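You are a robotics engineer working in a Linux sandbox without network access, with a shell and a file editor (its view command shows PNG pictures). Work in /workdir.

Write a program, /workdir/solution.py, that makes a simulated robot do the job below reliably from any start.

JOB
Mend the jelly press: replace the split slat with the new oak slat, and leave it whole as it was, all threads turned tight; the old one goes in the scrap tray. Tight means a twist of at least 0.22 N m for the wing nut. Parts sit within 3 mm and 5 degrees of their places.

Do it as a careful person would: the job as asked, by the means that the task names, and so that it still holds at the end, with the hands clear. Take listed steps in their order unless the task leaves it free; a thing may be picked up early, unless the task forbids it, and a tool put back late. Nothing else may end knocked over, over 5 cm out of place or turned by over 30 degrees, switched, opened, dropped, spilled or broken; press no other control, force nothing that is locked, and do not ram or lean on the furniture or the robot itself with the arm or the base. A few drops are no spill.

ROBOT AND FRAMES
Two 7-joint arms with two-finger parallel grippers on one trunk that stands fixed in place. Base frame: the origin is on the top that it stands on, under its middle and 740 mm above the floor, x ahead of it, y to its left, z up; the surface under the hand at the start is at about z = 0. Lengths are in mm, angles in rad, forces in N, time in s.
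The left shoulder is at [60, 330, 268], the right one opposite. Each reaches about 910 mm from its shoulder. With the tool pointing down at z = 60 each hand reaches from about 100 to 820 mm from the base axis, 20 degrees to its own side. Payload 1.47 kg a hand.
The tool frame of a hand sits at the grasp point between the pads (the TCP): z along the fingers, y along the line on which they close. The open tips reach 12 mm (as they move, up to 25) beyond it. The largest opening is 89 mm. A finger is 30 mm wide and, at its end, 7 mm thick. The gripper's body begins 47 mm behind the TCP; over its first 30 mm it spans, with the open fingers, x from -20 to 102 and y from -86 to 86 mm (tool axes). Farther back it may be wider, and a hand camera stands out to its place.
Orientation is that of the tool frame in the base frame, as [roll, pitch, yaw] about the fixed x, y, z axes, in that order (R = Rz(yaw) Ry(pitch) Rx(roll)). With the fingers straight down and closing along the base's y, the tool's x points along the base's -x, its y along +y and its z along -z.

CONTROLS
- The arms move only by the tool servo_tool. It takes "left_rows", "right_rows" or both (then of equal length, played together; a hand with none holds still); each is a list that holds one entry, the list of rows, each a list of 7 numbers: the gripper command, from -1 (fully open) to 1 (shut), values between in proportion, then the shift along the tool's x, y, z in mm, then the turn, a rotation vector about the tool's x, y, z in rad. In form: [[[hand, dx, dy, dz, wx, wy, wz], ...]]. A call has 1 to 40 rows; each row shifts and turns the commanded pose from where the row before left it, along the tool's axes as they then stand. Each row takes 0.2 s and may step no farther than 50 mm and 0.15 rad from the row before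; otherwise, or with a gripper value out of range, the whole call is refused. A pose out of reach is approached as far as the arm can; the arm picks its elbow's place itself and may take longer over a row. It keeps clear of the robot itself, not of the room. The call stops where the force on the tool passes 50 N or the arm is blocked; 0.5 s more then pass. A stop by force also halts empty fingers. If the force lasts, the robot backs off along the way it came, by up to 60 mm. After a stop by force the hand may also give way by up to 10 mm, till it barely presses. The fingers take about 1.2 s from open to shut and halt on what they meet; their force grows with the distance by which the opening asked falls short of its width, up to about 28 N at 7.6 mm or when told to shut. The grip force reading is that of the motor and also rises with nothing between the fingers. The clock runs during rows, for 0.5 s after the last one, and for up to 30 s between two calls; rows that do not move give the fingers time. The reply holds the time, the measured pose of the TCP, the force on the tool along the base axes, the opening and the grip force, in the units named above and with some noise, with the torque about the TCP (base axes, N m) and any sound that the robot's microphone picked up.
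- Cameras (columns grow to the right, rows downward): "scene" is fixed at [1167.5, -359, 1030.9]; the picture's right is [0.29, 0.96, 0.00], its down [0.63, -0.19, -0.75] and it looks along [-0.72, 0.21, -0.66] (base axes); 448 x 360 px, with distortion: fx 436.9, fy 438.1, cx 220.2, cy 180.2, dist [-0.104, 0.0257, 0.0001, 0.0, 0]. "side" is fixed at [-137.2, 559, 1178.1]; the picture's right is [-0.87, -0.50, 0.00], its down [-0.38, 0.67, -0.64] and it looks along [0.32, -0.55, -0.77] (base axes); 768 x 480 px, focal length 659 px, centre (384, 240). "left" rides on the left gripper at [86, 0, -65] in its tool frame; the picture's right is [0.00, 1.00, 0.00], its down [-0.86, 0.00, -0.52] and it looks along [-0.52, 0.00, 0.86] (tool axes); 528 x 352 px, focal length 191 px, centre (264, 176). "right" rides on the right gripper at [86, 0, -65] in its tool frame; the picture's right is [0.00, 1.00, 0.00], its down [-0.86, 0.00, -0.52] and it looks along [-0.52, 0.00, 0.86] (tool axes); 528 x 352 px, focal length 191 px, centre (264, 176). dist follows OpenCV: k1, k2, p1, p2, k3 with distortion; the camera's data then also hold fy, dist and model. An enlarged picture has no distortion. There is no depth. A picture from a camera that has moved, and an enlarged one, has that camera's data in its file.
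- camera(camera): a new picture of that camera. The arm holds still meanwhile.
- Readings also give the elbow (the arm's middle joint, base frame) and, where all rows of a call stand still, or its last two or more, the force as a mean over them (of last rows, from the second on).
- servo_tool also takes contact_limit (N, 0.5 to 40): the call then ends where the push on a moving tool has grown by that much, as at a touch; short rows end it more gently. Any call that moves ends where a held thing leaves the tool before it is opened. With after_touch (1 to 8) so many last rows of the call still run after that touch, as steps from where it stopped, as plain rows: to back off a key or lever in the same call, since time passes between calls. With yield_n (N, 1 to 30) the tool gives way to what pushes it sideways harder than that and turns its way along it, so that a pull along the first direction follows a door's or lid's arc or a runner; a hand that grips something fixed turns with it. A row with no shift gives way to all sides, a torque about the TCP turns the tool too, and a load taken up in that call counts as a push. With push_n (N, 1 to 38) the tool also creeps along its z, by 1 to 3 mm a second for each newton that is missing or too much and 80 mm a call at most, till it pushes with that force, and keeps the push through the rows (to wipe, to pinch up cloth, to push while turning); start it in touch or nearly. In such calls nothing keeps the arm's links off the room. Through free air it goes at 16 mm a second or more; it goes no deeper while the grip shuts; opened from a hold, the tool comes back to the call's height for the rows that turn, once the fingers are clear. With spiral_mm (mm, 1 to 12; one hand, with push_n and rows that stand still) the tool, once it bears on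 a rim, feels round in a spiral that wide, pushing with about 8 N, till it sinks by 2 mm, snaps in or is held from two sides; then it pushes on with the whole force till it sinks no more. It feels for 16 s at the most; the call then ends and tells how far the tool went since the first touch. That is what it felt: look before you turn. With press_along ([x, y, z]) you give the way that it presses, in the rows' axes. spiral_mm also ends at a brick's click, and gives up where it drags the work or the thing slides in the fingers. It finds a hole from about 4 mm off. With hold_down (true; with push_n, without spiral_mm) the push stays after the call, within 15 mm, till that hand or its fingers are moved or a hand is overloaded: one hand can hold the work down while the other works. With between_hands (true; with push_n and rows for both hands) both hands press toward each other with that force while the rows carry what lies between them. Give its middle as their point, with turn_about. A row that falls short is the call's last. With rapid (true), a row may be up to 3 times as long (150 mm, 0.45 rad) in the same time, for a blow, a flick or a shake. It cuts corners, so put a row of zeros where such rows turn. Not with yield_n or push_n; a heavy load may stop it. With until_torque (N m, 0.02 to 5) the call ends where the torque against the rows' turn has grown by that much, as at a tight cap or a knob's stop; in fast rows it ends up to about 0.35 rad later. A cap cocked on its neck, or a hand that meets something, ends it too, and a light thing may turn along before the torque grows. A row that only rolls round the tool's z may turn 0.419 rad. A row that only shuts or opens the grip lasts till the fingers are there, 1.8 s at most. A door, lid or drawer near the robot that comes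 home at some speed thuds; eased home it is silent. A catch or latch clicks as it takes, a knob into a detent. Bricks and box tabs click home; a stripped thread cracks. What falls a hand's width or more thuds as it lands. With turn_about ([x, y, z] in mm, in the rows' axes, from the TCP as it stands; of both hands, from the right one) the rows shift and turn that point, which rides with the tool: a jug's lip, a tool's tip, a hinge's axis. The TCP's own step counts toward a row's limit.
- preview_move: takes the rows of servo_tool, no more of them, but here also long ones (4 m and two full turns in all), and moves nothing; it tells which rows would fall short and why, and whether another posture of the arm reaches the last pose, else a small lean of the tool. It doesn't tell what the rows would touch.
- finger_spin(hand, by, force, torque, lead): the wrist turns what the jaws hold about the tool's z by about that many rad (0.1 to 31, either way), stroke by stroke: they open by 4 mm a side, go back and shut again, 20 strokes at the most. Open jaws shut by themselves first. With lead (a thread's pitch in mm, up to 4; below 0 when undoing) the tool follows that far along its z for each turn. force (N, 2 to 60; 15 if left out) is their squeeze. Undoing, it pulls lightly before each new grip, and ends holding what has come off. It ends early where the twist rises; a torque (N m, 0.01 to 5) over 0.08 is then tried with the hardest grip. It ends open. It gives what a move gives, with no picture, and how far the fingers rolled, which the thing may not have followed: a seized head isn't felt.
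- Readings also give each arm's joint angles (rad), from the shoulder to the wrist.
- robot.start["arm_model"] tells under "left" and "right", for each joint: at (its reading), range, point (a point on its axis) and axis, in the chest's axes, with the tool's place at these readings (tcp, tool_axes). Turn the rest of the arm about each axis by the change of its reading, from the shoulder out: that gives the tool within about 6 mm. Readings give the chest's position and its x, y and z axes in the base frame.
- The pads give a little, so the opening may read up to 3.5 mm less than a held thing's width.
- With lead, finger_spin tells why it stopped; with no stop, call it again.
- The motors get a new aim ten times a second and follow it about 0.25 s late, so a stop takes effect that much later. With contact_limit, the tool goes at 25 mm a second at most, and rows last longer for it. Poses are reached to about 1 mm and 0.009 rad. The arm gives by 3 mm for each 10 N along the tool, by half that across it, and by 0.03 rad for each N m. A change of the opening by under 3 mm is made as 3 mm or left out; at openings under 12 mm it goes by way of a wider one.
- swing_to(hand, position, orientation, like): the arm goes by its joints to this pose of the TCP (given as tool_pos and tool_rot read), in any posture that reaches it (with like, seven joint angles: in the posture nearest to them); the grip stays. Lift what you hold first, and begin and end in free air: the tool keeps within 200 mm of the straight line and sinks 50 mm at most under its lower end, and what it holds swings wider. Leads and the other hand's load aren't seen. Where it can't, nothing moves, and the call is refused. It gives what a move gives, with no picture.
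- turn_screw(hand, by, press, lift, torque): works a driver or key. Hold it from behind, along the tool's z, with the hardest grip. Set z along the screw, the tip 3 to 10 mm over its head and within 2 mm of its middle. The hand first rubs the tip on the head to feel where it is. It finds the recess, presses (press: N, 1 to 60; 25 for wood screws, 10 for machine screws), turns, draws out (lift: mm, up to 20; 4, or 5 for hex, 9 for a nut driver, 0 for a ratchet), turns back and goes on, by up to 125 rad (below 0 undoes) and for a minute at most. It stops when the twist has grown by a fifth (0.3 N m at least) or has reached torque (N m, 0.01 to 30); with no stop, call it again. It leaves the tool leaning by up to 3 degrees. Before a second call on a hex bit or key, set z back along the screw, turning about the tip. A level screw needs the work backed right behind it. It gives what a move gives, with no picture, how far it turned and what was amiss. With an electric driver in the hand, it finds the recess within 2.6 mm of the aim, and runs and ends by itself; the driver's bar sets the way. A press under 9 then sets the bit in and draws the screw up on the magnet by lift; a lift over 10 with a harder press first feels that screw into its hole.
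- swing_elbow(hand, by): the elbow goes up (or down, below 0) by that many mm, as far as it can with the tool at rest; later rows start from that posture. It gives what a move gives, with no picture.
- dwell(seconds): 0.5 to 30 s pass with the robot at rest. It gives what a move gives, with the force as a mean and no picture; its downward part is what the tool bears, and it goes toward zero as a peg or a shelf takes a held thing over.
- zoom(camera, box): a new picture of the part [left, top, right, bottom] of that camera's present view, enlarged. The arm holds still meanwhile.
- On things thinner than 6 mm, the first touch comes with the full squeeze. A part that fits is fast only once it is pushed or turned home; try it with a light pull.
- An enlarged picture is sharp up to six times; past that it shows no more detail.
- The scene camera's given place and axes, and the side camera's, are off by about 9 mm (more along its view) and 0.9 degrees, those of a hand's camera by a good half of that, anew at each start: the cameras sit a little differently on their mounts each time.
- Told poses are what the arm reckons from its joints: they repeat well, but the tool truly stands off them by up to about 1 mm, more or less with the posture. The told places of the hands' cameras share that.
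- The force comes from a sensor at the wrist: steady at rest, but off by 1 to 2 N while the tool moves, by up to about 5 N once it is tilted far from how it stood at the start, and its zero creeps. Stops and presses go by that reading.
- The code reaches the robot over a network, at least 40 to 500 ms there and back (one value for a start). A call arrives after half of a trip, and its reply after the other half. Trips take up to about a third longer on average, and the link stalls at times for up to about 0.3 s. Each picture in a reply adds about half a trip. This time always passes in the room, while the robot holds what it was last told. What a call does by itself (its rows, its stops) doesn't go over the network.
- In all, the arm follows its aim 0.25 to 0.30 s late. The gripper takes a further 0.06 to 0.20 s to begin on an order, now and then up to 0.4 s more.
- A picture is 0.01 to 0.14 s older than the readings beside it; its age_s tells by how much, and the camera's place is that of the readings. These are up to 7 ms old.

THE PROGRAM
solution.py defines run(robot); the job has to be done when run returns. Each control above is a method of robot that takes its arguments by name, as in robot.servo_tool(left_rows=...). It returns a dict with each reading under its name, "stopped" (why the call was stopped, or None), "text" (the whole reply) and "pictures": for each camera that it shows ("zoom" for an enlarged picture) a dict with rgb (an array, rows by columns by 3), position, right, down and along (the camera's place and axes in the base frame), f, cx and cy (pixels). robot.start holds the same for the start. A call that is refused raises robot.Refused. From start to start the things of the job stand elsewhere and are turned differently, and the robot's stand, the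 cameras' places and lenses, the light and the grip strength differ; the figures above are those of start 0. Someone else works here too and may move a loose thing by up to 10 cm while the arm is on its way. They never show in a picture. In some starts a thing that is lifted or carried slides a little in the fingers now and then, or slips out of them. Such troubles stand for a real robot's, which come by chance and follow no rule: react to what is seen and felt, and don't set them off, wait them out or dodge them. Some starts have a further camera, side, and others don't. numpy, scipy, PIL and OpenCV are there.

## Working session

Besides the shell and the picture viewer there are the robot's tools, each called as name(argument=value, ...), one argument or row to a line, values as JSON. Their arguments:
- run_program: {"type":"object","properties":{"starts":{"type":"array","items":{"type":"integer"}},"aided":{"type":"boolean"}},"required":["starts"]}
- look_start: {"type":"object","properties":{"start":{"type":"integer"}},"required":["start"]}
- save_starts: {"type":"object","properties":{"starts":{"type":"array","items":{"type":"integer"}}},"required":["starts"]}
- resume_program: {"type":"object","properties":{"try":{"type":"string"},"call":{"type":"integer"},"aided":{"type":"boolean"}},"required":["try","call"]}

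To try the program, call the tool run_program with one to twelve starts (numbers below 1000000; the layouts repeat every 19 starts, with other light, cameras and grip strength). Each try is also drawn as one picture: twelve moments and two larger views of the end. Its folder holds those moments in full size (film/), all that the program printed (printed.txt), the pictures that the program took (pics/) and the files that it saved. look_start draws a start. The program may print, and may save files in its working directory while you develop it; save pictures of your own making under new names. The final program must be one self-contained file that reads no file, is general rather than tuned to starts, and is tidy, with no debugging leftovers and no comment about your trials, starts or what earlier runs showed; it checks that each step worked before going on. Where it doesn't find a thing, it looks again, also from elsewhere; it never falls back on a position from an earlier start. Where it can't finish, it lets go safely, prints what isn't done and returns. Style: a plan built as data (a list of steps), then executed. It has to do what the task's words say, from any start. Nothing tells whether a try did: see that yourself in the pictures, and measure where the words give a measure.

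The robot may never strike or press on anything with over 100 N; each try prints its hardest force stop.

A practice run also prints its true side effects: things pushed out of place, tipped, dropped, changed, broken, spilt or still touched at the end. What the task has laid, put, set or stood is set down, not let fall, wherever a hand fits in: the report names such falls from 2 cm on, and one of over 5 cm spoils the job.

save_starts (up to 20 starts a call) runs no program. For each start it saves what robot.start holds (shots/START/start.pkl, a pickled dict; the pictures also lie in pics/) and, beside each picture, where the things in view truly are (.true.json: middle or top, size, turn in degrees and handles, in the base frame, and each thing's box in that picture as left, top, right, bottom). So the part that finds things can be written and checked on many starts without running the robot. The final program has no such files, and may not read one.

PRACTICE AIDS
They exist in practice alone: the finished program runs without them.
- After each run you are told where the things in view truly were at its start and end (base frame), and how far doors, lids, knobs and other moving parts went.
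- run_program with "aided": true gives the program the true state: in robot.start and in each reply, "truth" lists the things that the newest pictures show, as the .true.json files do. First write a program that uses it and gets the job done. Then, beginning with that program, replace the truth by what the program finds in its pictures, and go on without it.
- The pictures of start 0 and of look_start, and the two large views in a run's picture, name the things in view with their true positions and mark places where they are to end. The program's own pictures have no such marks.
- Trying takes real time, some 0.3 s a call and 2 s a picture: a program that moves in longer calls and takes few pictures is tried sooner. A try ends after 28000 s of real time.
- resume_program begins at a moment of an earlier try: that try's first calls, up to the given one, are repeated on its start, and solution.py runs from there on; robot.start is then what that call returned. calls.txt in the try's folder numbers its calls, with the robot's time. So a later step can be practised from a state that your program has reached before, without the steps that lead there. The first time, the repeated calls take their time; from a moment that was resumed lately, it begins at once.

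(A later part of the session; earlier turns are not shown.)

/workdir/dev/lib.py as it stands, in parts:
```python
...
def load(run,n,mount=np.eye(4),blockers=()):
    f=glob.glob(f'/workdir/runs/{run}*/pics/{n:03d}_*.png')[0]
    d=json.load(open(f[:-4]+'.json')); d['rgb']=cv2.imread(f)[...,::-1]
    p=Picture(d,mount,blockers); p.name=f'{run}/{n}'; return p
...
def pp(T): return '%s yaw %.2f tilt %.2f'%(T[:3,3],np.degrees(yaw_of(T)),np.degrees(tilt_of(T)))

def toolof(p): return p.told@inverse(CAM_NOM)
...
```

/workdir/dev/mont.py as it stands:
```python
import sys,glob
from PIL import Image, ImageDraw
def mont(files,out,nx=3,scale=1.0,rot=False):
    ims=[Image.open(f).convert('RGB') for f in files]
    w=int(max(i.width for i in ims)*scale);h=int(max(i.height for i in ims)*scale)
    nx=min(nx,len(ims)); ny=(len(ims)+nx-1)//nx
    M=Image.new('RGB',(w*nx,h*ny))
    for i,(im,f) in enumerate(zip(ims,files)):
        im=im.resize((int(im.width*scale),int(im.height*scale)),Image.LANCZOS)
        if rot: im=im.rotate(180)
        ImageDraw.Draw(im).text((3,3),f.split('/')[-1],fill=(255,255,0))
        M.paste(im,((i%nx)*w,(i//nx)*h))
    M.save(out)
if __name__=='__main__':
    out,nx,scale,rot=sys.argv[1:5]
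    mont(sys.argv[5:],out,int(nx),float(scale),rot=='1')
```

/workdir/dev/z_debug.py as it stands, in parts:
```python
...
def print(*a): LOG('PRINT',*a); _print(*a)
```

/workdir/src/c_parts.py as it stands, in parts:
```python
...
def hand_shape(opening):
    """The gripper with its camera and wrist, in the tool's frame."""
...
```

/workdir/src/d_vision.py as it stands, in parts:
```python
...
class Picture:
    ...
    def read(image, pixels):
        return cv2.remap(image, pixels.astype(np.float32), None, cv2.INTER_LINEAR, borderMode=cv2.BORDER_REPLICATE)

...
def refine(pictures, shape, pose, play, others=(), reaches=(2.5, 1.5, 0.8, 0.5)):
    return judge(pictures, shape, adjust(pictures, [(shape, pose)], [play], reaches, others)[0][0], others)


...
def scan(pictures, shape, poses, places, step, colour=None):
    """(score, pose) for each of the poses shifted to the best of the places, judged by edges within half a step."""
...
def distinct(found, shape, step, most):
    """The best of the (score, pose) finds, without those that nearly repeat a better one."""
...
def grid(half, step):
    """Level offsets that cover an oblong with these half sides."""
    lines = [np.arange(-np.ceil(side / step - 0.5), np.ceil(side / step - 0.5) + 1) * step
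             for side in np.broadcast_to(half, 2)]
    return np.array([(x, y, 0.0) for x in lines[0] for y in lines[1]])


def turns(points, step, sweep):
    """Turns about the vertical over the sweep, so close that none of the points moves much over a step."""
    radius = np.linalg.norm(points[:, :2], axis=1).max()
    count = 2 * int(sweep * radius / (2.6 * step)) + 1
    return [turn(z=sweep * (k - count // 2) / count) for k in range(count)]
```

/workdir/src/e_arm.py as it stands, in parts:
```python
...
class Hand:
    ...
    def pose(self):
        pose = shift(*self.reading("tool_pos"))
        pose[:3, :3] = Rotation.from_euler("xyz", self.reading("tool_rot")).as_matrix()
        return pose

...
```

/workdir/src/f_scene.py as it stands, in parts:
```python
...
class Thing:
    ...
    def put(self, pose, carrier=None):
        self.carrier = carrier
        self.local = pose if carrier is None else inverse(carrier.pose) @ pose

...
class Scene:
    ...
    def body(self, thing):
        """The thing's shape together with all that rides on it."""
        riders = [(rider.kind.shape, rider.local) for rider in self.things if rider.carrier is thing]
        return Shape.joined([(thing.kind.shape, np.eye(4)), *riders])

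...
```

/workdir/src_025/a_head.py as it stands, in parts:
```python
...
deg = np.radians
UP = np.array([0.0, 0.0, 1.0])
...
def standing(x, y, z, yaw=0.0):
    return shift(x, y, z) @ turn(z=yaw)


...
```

```bash
cd /workdir && sed -n 370,730p src/g_job.py; cat dev/z_debug.py dev/lib.py dev/h_drop.py
```

```text
        self.squeeze(thing)
        self.hold(thing)
        for _ in range(3):
            if not self.hand.feel(raised(self.hand.aim, 28), 15):
                return
        self.release(thing, carrier)
        raise Trouble(f"the {thing.name} would not come out")

    def fetch(self, thing):
        """Get the thing into the hand by its usual grip. Any other grip only serves to stand it in the open."""
        for _ in range(3):
            if self.held is thing:
                self.park(thing)
            if thing.kind is NUT and thing.carrier is self.scene.base:
                self.unscrew(thing)
            else:
                self.take(thing)
            if not thing.askew:
                return
        raise Trouble(f"there was no good grip on the {thing.name}")

    def measure_held(self, thing, picture=None):
        """See how the thing sits in the fingers now: it may have slid or swung in them."""
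        picture = picture or self.eyes.picture(thing.points, 25 if thing.askew else 15)
        shape, slides = thing.kind.shape, np.outer(np.arange(-16, 4), UP)
        poses, play = [thing.pose], thing.kind.fitting.play
        if thing.askew:
            pads = self.hand.pose @ shift(z=PAD)
            poses = [pads @ turn(y=swing) @ inverse(pads) @ thing.pose for swing in np.linspace(-0.8, 0.8, 41)]
            play = (2, 2, 3, 0.1, 0.1, 0.1)
        if thing.kind is NUT:
            poses = [pose @ way for pose in poses for way in turns(shape.points, 1.5, 0.9)]
        found = [(1, thing.pose), *scan([picture], shape, poses, slides, 1.3)]
        fit = best_fit([picture], shape, found, play, 1.5, self.scene.apart_from(thing), tries=4)
        if fit.share >= GOOD_FIT:
            thing.put(fit.pose, self.hand)

    def release(self, thing, carrier=None):
        hand = self.hand
        thing.put(thing.pose, carrier)
        hand.grip(hand.width + 6)
        hand.grip(thing.grip.opening)
        hand.move(hand.aim @ shift(z=-30), 10)
        hand.move(raised(hand.aim, 20))

    # ------------------------------------------------------------ putting things down

    def room_to_keep(self, thing):
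        """Points that later steps need clear of the thing: the ways to tray and new slat, the bigger parts' places."""
        scene, slat = self.scene, self.scene.new_slat
        if slat not in scene.loose:
            return np.empty((0, 3))
        tools = [*self.tray_poses()[:1], *(slat.pose @ grip.pose for grip, _ in self.grips_for(slat)[:1])]
        room = [moved(raised(tool, height), hand_points(24)) for tool in tools for height in (0, 60)]
        parts = [scene.yoke, scene.collar, scene.hoop] if thing.kind is NUT else []
        for part in parts:
            self.choose_grip(part)
            part.put(next(self.parking_places(part), part.pose))
            room += [part.points, moved(part.pose @ part.grip.pose, hand_points(part.grip.opening))]
        for part in parts:
            part.put(scene.seat_of(part), scene.base)
        return np.vstack([np.empty((0, 3)), *room])

    def parking_places(self, thing):
        """Poses on the board or beside it where thing and hand have room and the ground is flat: the nearest first."""
        scene, hand, usual = self.scene, self.hand, thing.kind.grips[0]
        others, outline = scene.apart_from(hand, thing), thing.kind.shape.skin(200)
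        grips = [thing.grip, usual] if thing.askew else [thing.grip]
        room = np.vstack([outline, *(moved(grip.pose, hand_points(grip.opening)) for grip in grips)])
        foot = np.linalg.norm(outline[outline[:, 2] < 3, :2], axis=1).max()
        places = moved(scene.board.pose, grid(BOARD_HALF + 190 - foot, 12))
        places[:, 2] = scene.ground(places)
        places = places[(np.abs(scene.beyond_board(places)) > foot + 10) & (places[:, 0] > 150)]
        cost = np.linalg.norm(places[:, :2] - thing.pose[:2, 3], axis=1) + 40 * (scene.beyond_board(places) > 0)
        yaw = split_yaw(thing.pose @ thing.grip.pose)[0] - split_yaw(thing.grip.pose)[0]
        options = sorted((cost[k] + 13 * abs(j), k, j) for k in range(len(places)) for j in range(-6, 6))
        kept, offered = cKDTree(self.room_to_keep(thing)), []
        for margin, farthest, gap in ((20, 600, 25), (14, 640, 22), (8, 655, 15), (6, 665, -1)):
            relief = Relief(scene, others, margin)
            open_ground = relief.under(places) <= places[:, 2] + 1
            for _, k, j in options:
                if not open_ground[k]:
                    continue
                pose = standing(*places[k], yaw + j * np.pi / 6)
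                tool = pose @ thing.grip.pose
                if (hand.reaches(tool, 250, farthest) and hand.reaches(tool @ shift(z=-280), 200)
                        and abs(hand.wrist_angle(tool)) < 2.5
                        and tool[0, 3] > 150 and self.idle_hand.distance(tool) > 210
                        and relief.admits(moved(pose, room), pose[2, 3])
                        and kept.query(moved(pose, outline))[0].min() > gap
                        and all(span(pose, other) > 40 or angle_between(pose, other) > 1 for other in offered)):
                    offered.append(pose)
                    yield pose

    def park(self, thing):
        """Stand the held thing on free ground."""
        places = itertools.islice(self.parking_places(thing), 20)
        pose = next((pose for pose in places if self.can_travel(pose @ inverse(thing.local))), None)
        if pose is None:
            raise Trouble(f"there is no room for the {thing.name}")
        self.cross(pose @ inverse(thing.local))
        self.measure_held(thing)
        pose = pose @ turn(z=yaw_of(inverse(pose) @ thing.pose))
        tool = pose @ inverse(thing.local)
        self.travel(raised(tool, 12))
        if not self.lower(raised(tool, -6), step=1.5):
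            raise Trouble(f"nothing bore the {thing.name}")
        self.release(thing)
        thing.put(pose)
        if not self.spot(thing, [self.eyes.picture(thing.points)]):
            raise Trouble(f"the {thing.name} did not stay where it was put")

    def tray_poses(self):
        """Tool poses that lay a slat, held by its top, into the tray: the best first."""
        tray, relief = self.scene.tray, self.relief(10, self.scene.tray, self.scene.split_slat)
        options = []
        for angle in np.arange(24) * np.pi / 12:
            slat = tray.pose @ turn(z=angle) @ shift(-35, 0, TRAY_FLOOR + 10) @ turn(y=deg(68))
            tool = slat @ SLAT.grips[0].pose
            heading = np.arctan2(tool[1, 2], tool[0, 2]) - self.hand.bearing(tool)
            room = relief.headroom(moved(tool, hand_points(24)))
            options.append((abs(wrap(heading - 0.7)) + abs(np.sin(angle)) + max(0, 4 - room), tool))
        return [tool for cost, tool in sorted(options, key=lambda option: option[0]) if cost < 6]

    def scrap(self, slat):
        """Lay the held slat in the tray."""
        scene, hand = self.scene, self.hand
        if not self.spot(scene.tray, [self.look_at(scene.tray.points, -1.2, 230)]):
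            self.require(scene.tray)
        self.measure_held(slat)
        slide = inverse(slat.local @ slat.grip.pose)[2, 3]
        tools = (tool @ shift(z=slide) for tool in self.tray_poses())
        tool = next((tool for tool in tools if self.can_travel(raised(tool, -10))), None)
        if tool is None:
            raise Trouble("the hand cannot get into the tray")
        self.travel(raised(tool, 15))
        if not self.lower(raised(tool, -12)):
            raise Trouble("the tray's floor was not felt")
        slat.put(slat.pose)
        hand.grip(13)
        hand.grip(24)
        hand.move(raised(hand.aim, 140), 20)
        fit = self.search_fallen(slat, [self.look_at(scene.tray.points, wrist, 200) for wrist in (-1.2, 0.4)],
                                 [scene.tray.pose[:3, 3]])
        if fit.share > GOOD_FIT:
            scene.settle(slat, fit.pose)
        if slat.carrier is not scene.tray:
            raise Trouble(f"the {slat.name} was not seen in the tray")

    # ------------------------------------------------------------ putting things in their seats

    def aim_at(self, thing, seat):
        """From just above the seat, measure where the press stands and how the thing is held."""
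        scene, base = self.scene, self.scene.base
        if not self.spot(base, [self.eyes.picture(base.points)]):
            raise Trouble("the press was not where it had been")
        picture = self.eyes.picture(np.vstack([thing.points, moved(base.pose @ seat, 5 * UP)]), 15)
        self.measure_held(thing, picture)
        if thing.kind is NUT:
            stud = BASE.shape.around(seat[:3, 3], 12)
            others = [*scene.apart_from(base), (YOKE.shape, scene.yoke.pose)]
            fit = refine([picture], stud, base.pose, (2, 2, 0.3, 1e-5, 1e-5, 1e-5), others)
            if fit.share >= GOOD_FIT:
                base.put(fit.pose)

    def insert(self, thing, seat):
        """Bring the held thing down into its seat. Where it meets the rim, try the likeliest place not yet tried."""
        base, hand, (_, hover, depth, slack) = self.scene.base, self.hand, thing.kind.fitting
        seat = seat @ self.best_way(thing, base.pose @ seat, inverse(thing.local))

        def tool(height, offset=(0, 0, 0)):
            return base.pose @ seat @ shift(*offset) @ shift(z=height) @ inverse(thing.local)

        def place():
            return (inverse(base.pose @ seat) @ thing.pose)[:3, 3]

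        self.travel(tool(hover))
        self.aim_at(thing, seat)
        hand.trim(1.0)
        hand.move(tool(hover - 2))
        if hand.feel(tool(depth + 4), 4, 3.0):
            self.measure_held(thing)
        offsets = grid(4 * slack, slack / 3)
        covers = np.exp(-(np.linalg.norm(offsets - offsets[:, None], axis=2) / slack) ** 4)
        chance = 1 / (1 + (np.linalg.norm(offsets, axis=1) / slack) ** 2) ** 2
        for attempt in range(20):
            offset = offsets[np.argmax(covers @ chance)]
            hand.trim(0.5)
            hand.move(tool(depth + 3, offset))
            self.lower(tool(-4, offset))
            if place()[2] > 1.5 and (attempt % 3 == 1 or abs(place()[2] - depth) > 1.5):
                self.measure_held(thing)
            if 1.5 < place()[2] < depth - 2:
                self.lower(tool(-4, offset), 8)
            if place()[2] < 1.5:
                return self.release(thing, base)
            chance *= 1 - 0.85 * np.exp(-(np.linalg.norm((offsets - place())[:, :2], axis=1) / slack) ** 4)
        hand.move(tool(hover))
        raise Trouble(f"the {thing.name} would not go into its place")

    def check_seated(self, thing, picture):
        seat = self.scene.seat_of(thing)
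        thing.put(seat @ turn(z=yaw_of(inverse(seat) @ thing.pose)), self.scene.base)
        fit = self.fit_near(thing, [picture], IN_SEAT, 3)
        miss = inverse(thing.pose) @ fit.pose
        if fit.share < GOOD_FIT or np.linalg.norm(miss[:3, 3]) > 2.8 or tilt_of(miss) > deg(4):
            raise Trouble(f"the {thing.name} does not sit in its place")
        thing.put(thing.pose @ turn(z=yaw_of(miss)), self.scene.base)

    def refit(self, thing):
        self.insert(thing, self.scene.seats[thing])
        self.check_seated(thing, self.eyes.picture(thing.points))

    # ------------------------------------------------------------ the wing nuts

    def start_strokes(self, nut, way):
        """Bring the fingers round the nut so that the wrist has room for half a turn that way (1 undoes)."""
        hand = self.hand
        self.locate(nut)
        hand.grip(STROKE_OPENING)
        tool = nut.pose @ nut.grip.pose
        middle = wrap(hand.wrist_angle(tool) - way * np.pi / 2, np.pi)
        wrist = np.clip(middle, np.pi / 2 - WRIST_LIMIT, WRIST_LIMIT - np.pi / 2) + way * np.pi / 2
        tool = tool @ turn(z=wrist - hand.wrist_angle(tool))
        hand.roll(hand.wrist_angle(hand.aim) - wrist)
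        self.close_in(nut, tool)
        return tool

    def stroke_back(self, tool):
        hand = self.hand
        hand.grip(STROKE_OPENING)
        hand.follow(hand.rolled(hand.wrist + wrap(hand.wrist_angle(hand.aim) - hand.wrist) - hand.wrist_angle(tool)))
        hand.settle(tool, 1.0)

    def unscrew(self, nut):
        """Turn the nut back by half turns till it comes away at a light pull."""
        hand, base = self.hand, self.scene.base
        tool = self.start_strokes(nut, 1)
        for _ in range(24):
            self.squeeze(nut)
            if hand.roll(np.pi, THREAD_PITCH / 2):
                raise Trouble(f"the {nut.name} would not turn")
            tool = raised(tool, THREAD_PITCH / 2)
            nut.put(raised(nut.pose, THREAD_PITCH / 2), base)
            if nut.local[2, 3] > self.scene.seats[nut][2, 3] + THREAD_LENGTH - 2:
                end = hand.aim
                if not hand.feel(raised(end, 4), 3, 1.0):
                    nut.put(hand.pose @ inverse(nut.grip.pose))
                    self.hold(nut)
                    return hand.move(raised(hand.aim, 12), 6)
                hand.move(end)
            self.stroke_back(tool)
        raise Trouble(f"the {nut.name} did not come off")

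    def screw_on(self, nut):
        """Set the held nut on its stud and turn it down till it is tight."""
        stud = self.scene.seat_of(nut)
        tool = pointing(stud[:3, 3], self.hand.bearing(stud) - np.pi / 2)
        self.insert(nut, self.scene.seats[nut] @ standing(0, 0, THREAD_LENGTH, yaw_of(tool @ nut.local) - yaw_of(stud)))
        self.tighten(nut)
        self.check_seated(nut, self.eyes.picture(nut.points))

    def tighten(self, nut):
        hand, base, seat = self.hand, self.scene.base, self.scene.seats[nut]
        tool = self.start_strokes(nut, -1)
        for _ in range(24):
            zero = hand.twist
            self.squeeze(nut)
            if hand.roll(-np.pi, -THREAD_PITCH / 2, 0.25, until_torque=0.15):
                firm = 0
                while firm < 2 and hand.wrist < WRIST_LIMIT + 0.08 and not hand.roll(-0.05):
                    firm += hand.twist - zero > TIGHT
                if firm == 2:
                    nut.put(nut.pose @ turn(z=yaw_of(hand.pose @ DOWN) - yaw_of(nut.pose) + deg(20)), base)
                    hand.grip(STROKE_OPENING)
                    return hand.move(raised(hand.aim, 50), 10)
            sink = np.clip(nut.local[2, 3] - seat[2, 3], 0, THREAD_PITCH / 2)
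            tool = raised(tool, -sink)
            nut.put(raised(nut.pose, -sink), base)
            self.stroke_back(tool)
        raise Trouble(f"the {nut.name} did not come tight")

    # ------------------------------------------------------------ steps

    def bring(self, thing, deliver):
        """Fetch the thing and deliver it. Where something goes wrong, look round and start over."""
        scene = self.scene
        for attempt in range(TRIES):
            try:
                if attempt:
                    self.review(thing)
                if thing.carrier is not scene.tray:
                    self.fetch(thing)
                    deliver(thing)
                return
            except (Trouble, self.robot.Refused) as trouble:
                print(f"{thing.name}: {trouble}")
                if isinstance(trouble, Dropped):
                    thing.put(scene.grounded(thing.pose))
        raise Trouble(f"the {thing.name} could not be brought")

    def inspect(self):
        """Look the mended press over."""
        scene = self.scene
        picture = self.look_at(scene.base.points, -1.0, 320)
        if not self.spot(scene.base, [picture]):
            raise Trouble("the press does not look whole")

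    def finish(self):
        """Set down whatever is still held, and take the hand clear."""
        hand, thing = self.hand, self.held
        with contextlib.suppress(Trouble, self.robot.Refused):
            if thing:
                self.park(thing)
        with contextlib.suppress(Trouble, self.robot.Refused):
            if hand.least_width:
                self.lower(raised(hand.aim, -hand.aim[2, 3]), 5, 5.0)
        hand.grip(max(hand.opening, hand.width + 20 * (hand.opening == 0)))
        self.withdraw()


def plan(job):
    """The steps, each as its name, an action and what that acts on."""
    scene = job.scene
    first, second = scene.nuts
    return [
        ("find the press", job.survey),
        ("find the scrap tray", job.find_tray),
        ("find the new slat", job.find_new_slat),
        ("take off the first wing nut", job.bring, first, job.park),
        ("take off the second wing nut", job.bring, second, job.park),
        ("take off the yoke", job.bring, scene.yoke, job.park),
        ("take off the collar", job.bring, scene.collar, job.park),
        ("take off the hoop", job.bring, scene.hoop, job.park),
        ("find the split slat", job.find_split_slat),
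        ("lay the split slat in the scrap tray", job.bring, scene.split_slat, job.scrap),
        ("put in the new slat", job.bring, scene.new_slat, job.refit),
        ("put the hoop back", job.bring, scene.hoop, job.refit),
        ("put the collar back", job.bring, scene.collar, job.refit),
        ("put the yoke back", job.bring, scene.yoke, job.refit),
        ("screw the second wing nut on tight", job.bring, second, job.screw_on),
        ("screw the first wing nut on tight", job.bring, first, job.screw_on),
        ("look the press over", job.inspect),
    ]


def run(robot):
    job = Job(robot)
    steps = plan(job)
    for index, (name, action, *arguments) in enumerate(steps):
        try:
            action(*arguments)
        except (Trouble, Lost, robot.Refused) as trouble:
            print(f"Stopped: {trouble}. Not done: " + "; ".join(step[0] for step in steps[index:]))
            break
    job.finish()


# ---- development hooks
import time as _time, pickle as _pickle, sys as _sys
np.set_printoptions(precision=2,suppress=True,linewidth=250)
_log=open('log.txt','w'); _N=[0]; _J=[None]
def LOG(*a):
    _log.write('%4d '%_N[0]+' '.join(map(str,a))+'\n'); _log.flush()
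def _pp(T): return '%s y%.2f t%.2f'%(T[:3,3],np.degrees(yaw_of(T)),np.degrees(tilt_of(T)))
class _Robot:
    def __init__(s,r): s._r=r; s.start=r.start; s.Refused=r.Refused; s.truth=r.start.get('truth')
    def __getattr__(s,n):
        f=getattr(s._r,n)
        def call(**k):
            _N[0]+=1; r=f(**k)
            if r.get('truth'): s.truth=r['truth']
            if n=='servo_tool' and 'right_rows' in k:
                o={a:b for a,b in k.items() if 'rows' not in a}; rows=k['right_rows'][0]
                extra=[l for l in r['text'].split('\n') if not l.startswith(('stopped','left_','right_','chest','clock','left joints','right joints','head'))]
                LOG('   t%.0f'%r['clock'],'n%d'%len(rows),'g%.2f'%rows[0][0],np.array(r['right_tool_pos']),'J7 %.2f'%r['right_joint angles'][6],'F',r['right_wrist_force'],'Tz',r['right_ft_torque'][2],'w',r['right_grip_width'],o or '',(r['stopped'] or '')[:90],extra or '')
            elif n=='preview_move': LOG('   preview',r['text'][:200])
            return r
        return call
def _draw(pictures,shape,pose,others,tag):
    for i,p in enumerate(pictures[:2]):
        im=np.clip(p.rgb,0,255).astype(np.uint8).copy(); idx=p.outline(shape,pose,others,700)
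        if len(idx):
            pts,px,nr=p.trace(shape,pose,idx); w=p.edges_near(px,nr,max(.4*p.scale_at(pts.mean(0)),1))[1]
            for q,ww in zip(px,w): cv2.circle(im,tuple(np.round(q*16).astype(int)),12,(0,255,0) if ww else (0,200,255),-1,cv2.LINE_AA,4)
        cv2.putText(im,'%d %s'%(_N[0],tag),(3,15),0,.5,(255,255,0),1)
        cv2.imwrite('fit_%04d_%d.jpg'%(_N[0],i),im[...,::-1])
_best_fit=best_fit
def best_fit(pictures,shape,found,play,step,others=(),colour=None,tries=6):
    t0=_time.time(); f=_best_fit(pictures,shape,found,play,step,others,colour,tries)
    fr=_sys._getframe(1); th=fr.f_locals.get('thing'); tag='%s %s %.2f/%.2f'%(fr.f_code.co_name,th.name if th else '',f.share,f.weakest)
    d=f.pose[:3,3]-th.pose[:3,3] if th and th.local is not None else ''
    if fr.f_code.co_name=='search_fallen':
        for t in _J[0].robot.truth or ():
            if 'centre' in t and t['name'].split()[-1]==th.name.split()[-1] and (t['name']!='oak slat' or t['centre'][2]!=68): LOG('      NOW',t['name'],t['centre'],t['yaw'],t['tilt'])
        LOG('      mid',moved(f.pose,th.kind.shape.middle))
    LOG('FIT',tag,f.count,_pp(f.pose),'d',d,'%.1fs'%(_time.time()-t0))
    if f.count: _draw(pictures,shape,f.pose,others,tag)
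    return f
import copyreg as _cr, io as _io, base64 as _b64
_KINDS={k:v for k,v in globals().items() if isinstance(v,Kind)}
class _P(_pickle.Pickler):
    def persistent_id(s,o):
        if isinstance(o,_Robot): return 'robot'
        if isinstance(o,Kind): return next(k for k,v in _KINDS.items() if v is o)
        if isinstance(o,type) and o.__name__ in globals() and globals()[o.__name__] is o: return 'C:'+o.__name__
class _U(_pickle.Unpickler):
    def persistent_load(s,p): return s.robot if p=='robot' else globals()[p[2:]] if p[:2]=='C:' else _KINDS[p]
_RESUME=None
_plan=plan
def plan(job):
    _J[0]=job; out=[]; first=0
    if _RESUME:
        u=_U(_io.BytesIO(_b64.b64decode(_RESUME))); u.robot=job.robot; first,n,d,nuts=u.load(); view=job.eyes.view
        job.__dict__.update(d); job.eyes.view=view; job.hand.reply=job.robot.start; _N[0]+=n
    for i,(name,action,*args) in enumerate(_plan(job)):
        def step(*a,i=i,name=name,action=action):
            LOG('=== STEP',i,name); _STEP[0]=i; _SEED[0]=int(abs(job.robot.start['right_tool_pos'][0])*1000+job.robot.start['pictures']['right']['rgb'].sum()%1000)
            view,r1,r2=job.eyes.view,job.hand.reply,job.idle_hand.reply; job.eyes.view=job.hand.reply=job.idle_hand.reply=None
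            with open('state_%02d_call%d.pkl'%(i,_N[0]),'wb') as f: _P(f).dump((i,_N[0],job.__dict__,None))
            job.eyes.view,job.hand.reply,job.idle_hand.reply=view,r1,r2
            action(*a)
            for t in job.robot.truth or ():
                if 'centre' in t and (t['name']!='oak slat' or t['tilt']):
                    key=(t['name'],tuple(t['centre']),t['yaw'],t['tilt'])
                    if key not in _SEEN: _SEEN.add(key); LOG('      TRUE',*key)
        if i>=first: out.append((name,step,*args))
    return out
_SEEN=set()
_run=run
def run(robot):
    r=_Robot(robot)
    if _RESUME:
        a=r.dwell(seconds=0.5); r.start=dict(a); r.start['pictures']=r.camera(camera='right')['pictures']
    try: _run(r)
    except Exception:
        import traceback; LOG(traceback.format_exc()); raise
    LOG('=== END')

_DROPS={}; _SHIFTS={}; _STEP=[None]; _SEED=[0]
_bring=Job.bring
def bring(self,thing,deliver):
    sh=_SHIFTS.pop(_STEP[0],None)
    if sh:
        th=getattr(self.scene,sh[0]) if sh[0] else thing; rng=np.random.default_rng(_SEED[0]+_STEP[0]); a=rng.uniform(0,6.28)
        th.put(self.scene.grounded(shift(*(sh[1]*np.array([np.cos(a),np.sin(a)])))@th.pose@turn(z=rng.uniform(-.3,.3)))); LOG('INJECT belief shift',th.name,_pp(th.pose))
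    return _bring(self,thing,deliver)
Job.bring=bring
_cross=Job.cross
def cross(self,goal):
    h=self.hand
    if self.held and _STEP[0] in _DROPS and span(h.aim,goal)>40:
        fr=_DROPS.pop(_STEP[0]); poses=self.route(goal)
        if fr is None: fr=np.random.default_rng(_SEED[0]+_STEP[0]+_N[0]).uniform(.1,1.)
        k=min(len(poses),max(1,int(round(fr*len(poses))))); rows=h.rows(h.aim,poses[:k+1])[:38]
        rows[-1][0]=rows[-2][0]=-.4; rows.append([-.4]+[0]*6)
        h.reply=self.robot.servo_tool(right_rows=[rows]); h.aim=h.pose; LOG('INJECT drop',self.held.name,_pp(self.held.pose))
        h.play([h.aim])
    return _cross(self,goal)
Job.cross=cross
_print=print
def print(*a): LOG('PRINT',*a); _print(*a)
import glob,json,pickle,os,time,numpy as np,cv2
np.set_printoptions(precision=2,suppress=True,linewidth=200)
for _f in sorted(glob.glob('/workdir/src/[a-y]_*.py')): exec(compile(open(_f).read(),_f,'exec'))
def load(run,n,mount=np.eye(4),blockers=()):
    f=glob.glob(f'/workdir/runs/{run}*/pics/{n:03d}_*.png')[0]
    d=json.load(open(f[:-4]+'.json')); d['rgb']=cv2.imread(f)[...,::-1]
    p=Picture(d,mount,blockers); p.name=f'{run}/{n}'; return p
def draw(p,things,others=(),k=2,crop=None):
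    im=cv2.resize(np.clip(p.rgb,0,255).astype(np.uint8),None,fx=k,fy=k,interpolation=cv2.INTER_CUBIC)
    for i,(s,T) in enumerate(things):
        idx=p.outline(s,T,[*things[:i],*things[i+1:],*others])
        if not len(idx): continue
        pts,px,nr=p.trace(s,T,idx); w=p.edges_near(px,nr,max(.4*p.scale_at(pts.mean(0)),1))[1]
        for q,ww in zip(px,w): cv2.circle(im,tuple(np.round(((q+.5)*k-.5)*16).astype(int)),18,(0,255,0) if ww else (0,200,255),-1,cv2.LINE_AA,4)
    cv2.putText(im,getattr(p,'name',''),(3,15),0,.5,(255,255,0),1)
    return im
def sheet(ims,nx,out='pics/a.png'):
    ims=list(ims)
    while len(ims)%nx: ims.append(ims[0]*0)
    cv2.imwrite('/workdir/'+out,np.vstack([np.hstack(ims[i:i+nx]) for i in range(0,len(ims),nx)])[...,::-1])
def pp(T): return '%s yaw %.2f tilt %.2f'%(T[:3,3],np.degrees(yaw_of(T)),np.degrees(tilt_of(T)))

def toolof(p): return p.told@inverse(CAM_NOM)
CAM_NOM=shift(86,0,-65); CAM_NOM[:3,:3]=np.c_[[0,1,0],[-.8542,0,-.52],[-.52,0,.8542]]
def loadall(run,w=89):
    ns=sorted({int(f.split('/')[-1][:3]) for f in glob.glob(f'/workdir/runs/{run}/pics/*.png')}-{0})
    P=[load(run,n) for n in ns]
    for p in P: p.blockers=[(hand_shape(w),toolof(p))]
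    return P

class _U(pickle.Unpickler):
    def persistent_load(s,p): return None if p=='robot' else globals()[p[2:] if p[:2]=='C:' else p]
def state(run,step):
    f=glob.glob(f'/workdir/runs/{run}/state_{step:02d}_*.pkl')[0]
    i,n,d,_=_U(open(f,'rb')).load(); job=Job.__new__(Job); job.__dict__.update(d); return job

def pic_of_call(run,call):
    L=[l.split() for l in open(f'/workdir/runs/{run}/calls.txt')]
    later=sum(1 for l in L if l[-1] in('zoom','camera') and int(l[0])>call)
    ns=sorted({int(f.split('/')[-1].split('_')[0]) for f in glob.glob(f'/workdir/runs/{run}/pics/*.png')})
    return ns[-1-later]
_plan0=_plan
def _plan(job):
    sc=job.scene; steps=_plan0(job); rng=np.random.default_rng(int(np.asarray(job.robot.start['pictures']['right']['rgb'],float).sum()))
    what=_WHAT[int(rng.integers(len(_WHAT)))]; th={'nut':sc.nuts[1],'slat':sc.new_slat,'yoke':sc.yoke,'collar':sc.collar,'hoop':sc.hoop}[what]
    LOG('HARNESS',what)
    pre={'nut':steps[:3]+steps[4:5],'slat':steps[:3],'yoke':steps[:6],'collar':steps[:7],'hoop':steps[:8]}[what]
    def trial():
        todo=[1]
        def deliver(t):
            if todo and not t.askew:
                todo.pop(); h=job.hand
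                P=[p for p in itertools.islice(job.parking_places(t),120) if 200<p[0,3]<420 and -330<p[1,3]<120] or [t.pose]
                p=P[int(rng.integers(len(P)))]; a=rng.uniform(0,6.28)
                tool=raised(p,rng.uniform(*_H))@inverse(t.local); tool=shift(*tool[:3,3])@turn(_TILT*np.cos(a),_TILT*np.sin(a),0)@shift(*-tool[:3,3])@tool
                job.travel(tool); h.reply=job.robot.servo_tool(right_rows=[[[-.6]+[0]*6]]); LOG('INJECT drop',t.name,_pp(t.pose)); h.play([h.aim])
            job.park(t)
        job.bring(th,deliver); LOG('RECOVERED')
    return pre+[('trial %d'%k,trial) for k in range(_TRIALS)]
```

```bash
cd /workdir && cut -c1-200 runs/028_start50/log.txt | grep -v "   t[0-9]" | head -50; ls runs/028_start50/pics | head -40; cat dev/t7.py; cat runs/028_start50/printed.txt; ls runs/028_start50 | head -50
```

```text
   0 HARNESS slat
   0 === STEP 0 find the press
   7 FIT survey  0.55/0.42 349 [307.67 -67.84   0.  ] y-85.23 t0.00 d  0.5s
   7 FIT search press 0.31/0.23 1482 [269.04  21.83  12.  ] y-78.92 t0.00 d  2.5s
   9 FIT calibrate  0.27/0.25 732 [280.81  11.89  11.97] y-77.24 t0.00 d  0.5s
  11 FIT calibrate  0.36/0.30 597 [268.29  29.02  14.34] y-75.76 t0.00 d  0.5s
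  13 FIT calibrate  0.29/0.23 722 [277.56  32.66  11.29] y-74.96 t0.00 d  0.3s
  15 FIT calibrate  0.43/0.33 597 [281.52  18.66  15.53] y-75.87 t0.00 d  0.2s
  21 FIT survey  0.70/0.61 274 [318.82 -56.93   0.  ] y-84.82 t0.00 d  0.8s
  21 FIT search press 0.34/0.28 1478 [278.2   15.74  12.  ] y-75.39 t0.00 d  3.4s
  23 FIT calibrate  0.37/0.29 733 [269.06  16.8   14.17] y-75.72 t0.00 d  0.3s
  25 FIT calibrate  0.44/0.30 579 [268.51  28.81  18.61] y-75.74 t0.00 d  0.3s
  27 FIT calibrate  0.34/0.32 715 [279.54  30.78  14.67] y-75.58 t0.00 d  0.4s
  29 FIT calibrate  0.41/0.35 612 [281.03  18.79  12.16] y-75.89 t0.00 d  0.3s
  35 FIT survey  0.44/0.23 413 [309.96 -53.44   0.  ] y-84.37 t0.00 d  0.3s
  35 FIT search press 0.35/0.29 1498 [272.19  34.28  12.  ] y-74.70 t0.00 d  2.3s
  37 FIT calibrate  0.38/0.34 717 [269.54  16.41  14.3 ] y-75.63 t0.00 d  0.3s
  39 FIT calibrate  0.37/0.31 596 [265.6   28.46  14.34] y-77.51 t0.00 d  0.3s
  41 FIT calibrate  0.33/0.28 728 [279.2   30.56  14.04] y-75.68 t0.00 d  0.4s
  43 FIT calibrate  0.43/0.34 584 [281.01  19.04  16.44] y-75.94 t0.00 d  0.3s
  43 PRINT Stopped: the press was not found. Not done: find the press; find the scrap tray; find the new slat; trial 0; trial 1; trial 2; trial 3; trial 4; trial 5
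  44 === END
000_left.json
000_left.png
000_right.json
000_right.png
000_scene.json
000_scene.png
000_side.json
000_side.png
005_right.json
005_right.png
008_right.json
008_right.png
011_zoom.json
011_zoom.png
013_zoom.json
013_zoom.png
016_zoom.json
016_zoom.png
019_zoom.json
019_zoom.png
022_right.json
022_right.png
026_right.json
026_right.png
029_zoom.json
029_zoom.png
031_zoom.json
031_zoom.png
034_zoom.json
034_zoom.png
036_zoom.json
036_zoom.png
040_right.json
040_right.png
044_right.json
044_right.png
047_zoom.json
047_zoom.png
049_zoom.json
049_zoom.png
exec(open('/workdir/dev/lib.py').read())
import sys
for r in sorted(glob.glob('runs/02[2578]_start*')):
    r=r[5:]
    try: M=state(r,1).eyes.mount
    except Exception as e: print(r,type(e).__name__); continue
    print(r[4:],M[:3,3].round(1),np.degrees(rotvec(M)).round(2),end=' | ')
Stopped: the press was not found. Not done: find the press; find the scrap tray; find the new slat; trial 0; trial 1; trial 2; trial 3; trial 4; trial 5
calls.txt
film
film.png
fit_0007_0.jpg
fit_0007_1.jpg
fit_0009_0.jpg
fit_0011_0.jpg
fit_0013_0.jpg
fit_0015_0.jpg
fit_0021_0.jpg
fit_0021_1.jpg
fit_0023_0.jpg
fit_0025_0.jpg
fit_0027_0.jpg
fit_0029_0.jpg
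fit_0035_0.jpg
fit_0035_1.jpg
fit_0037_0.jpg
fit_0039_0.jpg
fit_0041_0.jpg
fit_0043_0.jpg
log.txt
pics
printed.txt
solution.py
state_00_call0.pkl
```

```bash
cd /workdir && python dev/mont.py pics/a.png 2 1.5 0 runs/028_start50/fit_0023_0.jpg runs/028_start50/fit_0025_0.jpg runs/028_start50/fit_0027_0.jpg runs/028_start50/fit_0029_0.jpg; cat runs/028_start50/pics/029_zoom.json | cut -c1-600; python dev/t7.py
```

```text
{"position": [192.8, -3.3, 387.2], "right": [-0.2181, 0.9759, 0.0011], "down": [0.8372, 0.1865, 0.514], "along": [0.5014, 0.1131, -0.8579], "f": 407.3, "cx": 264.0, "cy": 255.8, "age_s": 0.043}
start19 [7.  0.2 8.7] [-0.17 -0.41  0.28] | start20 [ 1.  -0.4 -6. ] [0.3  0.23 0.13] | start21 [ 1.8  6.  -7.5] [0.36 0.2  0.51] | start25 [-2.5  0.5 -8.3] [ 0.24  0.46 -0.51] | start26 [-3.6  3.7  6.3] [ 0.57  0.01 -0.54] | start28 [ 4.3  0.6 -5.5] [ 0.11  0.03 -0.2 ] | start29 [1.  4.9 5.3] [ 0.47  0.07 -0.22] | start30 [ 3.2 -0.8  7.5] [-0.44  0.22 -0.03] | start34 [ 3.4  0.2 -8.2] [-0.16  0.14  0.17] | start35 [ 0.1 -1.7  1.3] [0.1  0.14 0.18] | start36 [-6.9 -1.7  5.1] [-0.1  -0.01 -0.2 ] | start37 [-1.3 -3.3  8.4] [-0.04  0.16  0.01] | start2 [ 4.9 -0.4 -2.6] [-0.23  0.02  0.23] | start21 [ 1.7  6.  -7.5] [0.38 0.21 0.5 ] | start25 [-2.   0.7 -8.2] [ 0.25  0.36 -0.33] | start31 [-4.1 -3.7 -9.9] [-0.34  0.36 -0.25] | start32 [ 1.6 -2.3 -1.3] [-0.    0.27  0.04] | start36 [-7.  -1.8  5.1] [-0.12  0.01 -0.26] | start37 [-1.2 -3.4  8.4] [-0.06  0.17 -0.01] | start7 [-1.4  0.7 -0.2] [ 0.5  -0.56 -0.4 ] | start39 [ 1.3  2.4 -1.6] [-0.14  0.32 -0.08] | start40 [ 1.9 -1.4  0.2] [-0.5  -0.04  0.  ] | start42 [ 4.6 -7.6  4.1] [ 0.1   0.45 -0.03] | start44 [ 4.6 -3.9 -3.2] [0.43 0.17 0.31] | start45 [-4.9 -4.4  7.4] [-0.04  0.16 -0.5 ] | start47 [ 5.  -0.7  7.8] [0.56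 0.22 0.24] | start48 [ 1.8  1.9 -2.9] [-0.23 -0.14  0.16] | start49 [ 4.2  0.5 -3.4] [-0.06 -0.31  0.48] | 028_start50 IndexError
start51 [ 4.8 -0.5  0.9] [-0.26 -0.22  0.06] | start52 [ 0.3 -9.1  1.5] [ 0.44 -0.13  0.09] | start53 [ 1.1 -0.4 -5.4] [ 0.09 -0.3  -0.27] | start54 [-2.1 -3.4 -9.9] [ 0.43  0.23 -0.03] | start55 [-6.1  4.3 -4.8] [ 0.36  0.03 -0.37] | 
```

View /workdir/pics/a.png

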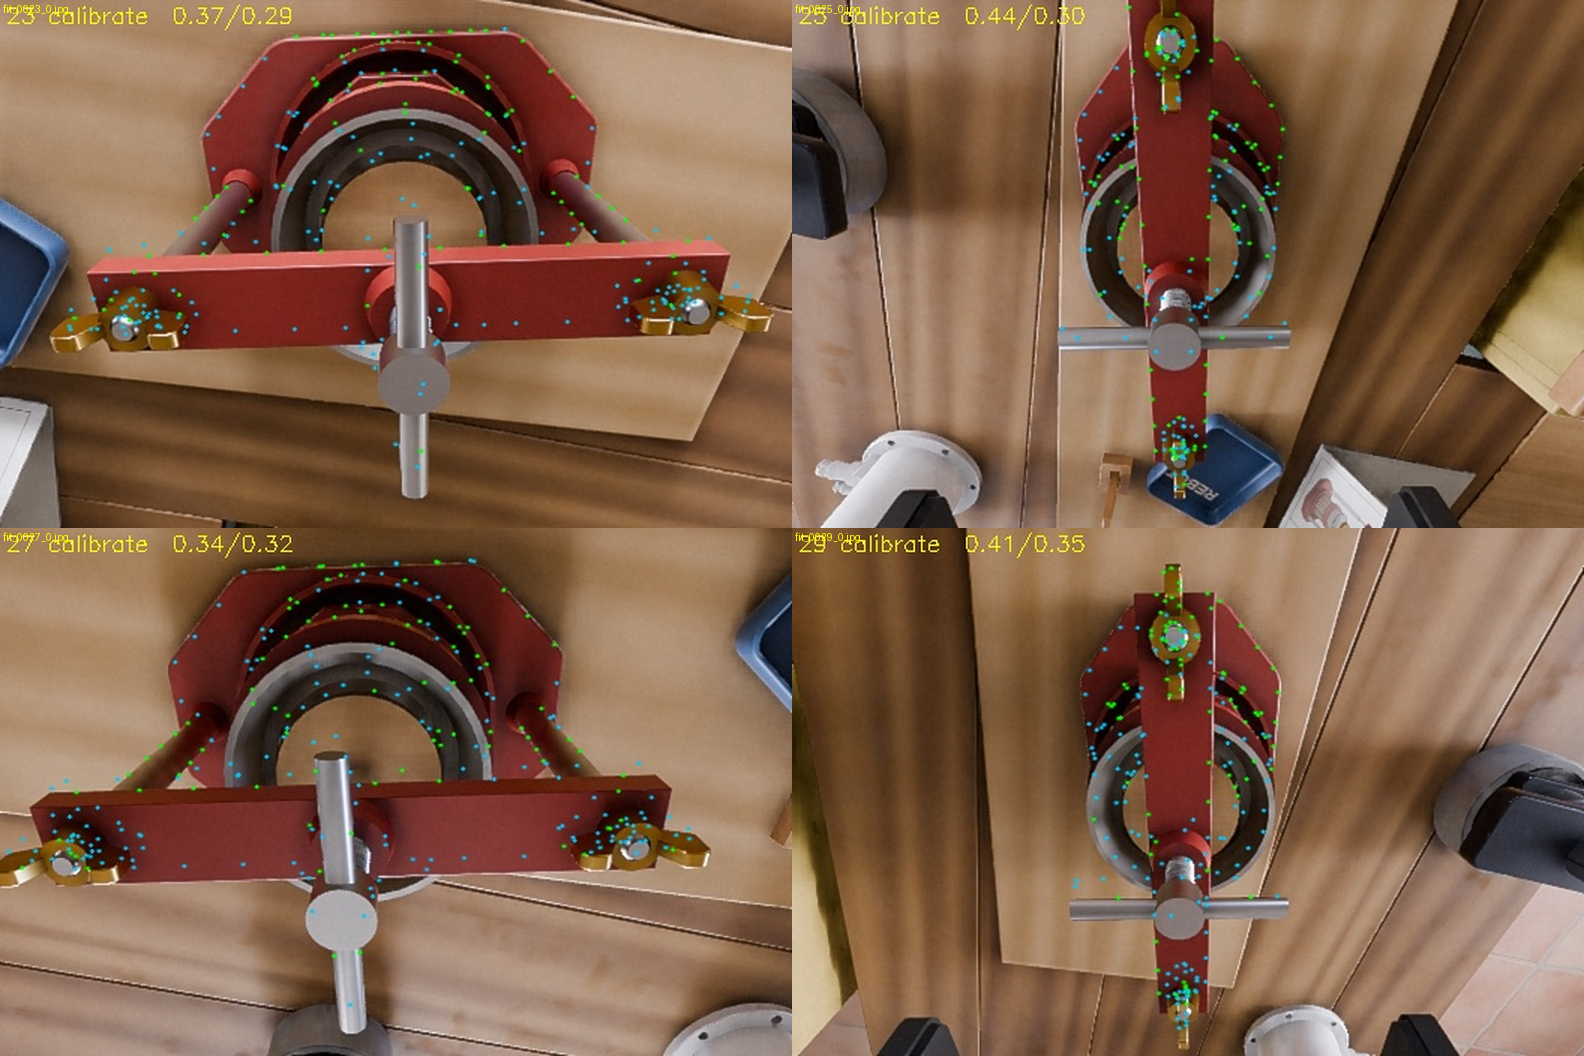

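```bash
cd /workdir && cat > dev/t8.py <<'EOF'
exec(open('/workdir/dev/lib.py').read())
sc=Scene(); sc.base.put(standing(275,24,12,deg(-75.7))); press=sc.body(sc.base)
for n in (29,31,34,36):
    p=load('028_start50',n); p.blockers=[(hand_shape(89),toolof(p))]
    t=time.time()
    offs=np.vstack([grid(30,3)+h*UP for h in np.arange(-24,25,4)])
    found=scan([p],press,[sc.base.pose@w for w in turns(press.points,3,.25)],offs,3)
    t1=time.time()-t
    for s,T in distinct(found,press,3,3):
        f=refine([p],press,T,(20,20,20,.015,.015,.3),(),(3,1.8,1.5,1,.6,.5))
        print(n,'%.3f'%s,pp(T),'->',pp(f.pose),'%.2f %.2f'%(f.share,f.weakest),'%.1f'%t1)
EOF
python dev/t8.py
```

```text
29 0.408 [269.  18.  28.] yaw -75.70 tilt 0.00 -> [269.18  16.54  26.67] yaw -75.83 tilt 0.49 0.74 0.73 0.2
29 0.317 [272.  18.  24.] yaw -73.65 tilt 0.00 -> [269.31  16.57  26.72] yaw -75.34 tilt 0.52 0.57 0.53 0.2
29 0.291 [269.  18.  20.] yaw -77.75 tilt 0.00 -> [269.56  17.34  22.56] yaw -76.91 tilt 0.25 0.40 0.36 0.2
31 0.265 [269.  30.  28.] yaw -75.70 tilt 0.00 -> [267.18  28.43  26.96] yaw -75.79 tilt 0.47 0.69 0.66 0.2
31 0.236 [266.  30.  16.] yaw -77.75 tilt 0.00 -> [266.3   29.26  16.24] yaw -77.55 tilt 0.14 0.41 0.35 0.2
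31 0.218 [269.  27.  24.] yaw -73.65 tilt 0.00 -> [267.2   28.39  27.15] yaw -72.78 tilt 0.49 0.48 0.43 0.2
34 0.359 [278.  30.  24.] yaw -75.70 tilt 0.00 -> [279.25  31.04  26.8 ] yaw -75.75 tilt 0.45 0.70 0.66 0.2
34 0.307 [278.  30.  28.] yaw -73.65 tilt 0.00 -> [279.25  31.05  26.81] yaw -75.74 tilt 0.45 0.70 0.67 0.2
34 0.262 [281.  30.  24.] yaw -77.75 tilt 0.00 -> [278.94  30.92  26.53] yaw -76.00 tilt 0.49 0.65 0.63 0.2
36 0.281 [281.  18.  28.] yaw -75.70 tilt 0.00 -> [281.46  19.22  26.73] yaw -75.84 tilt 0.45 0.70 0.66 0.2
36 0.244 [281.  18.  28.] yaw -71.61 tilt 0.00 -> [281.53  19.16  27.19] yaw -72.80 tilt 0.46 0.46 0.42 0.2
36 0.213 [281.  18.  32.] yaw -81.84 tilt 0.00 -> [281.57  19.11  26.93] yaw -81.52 tilt 0.47 0.38 0.35 0.2
```

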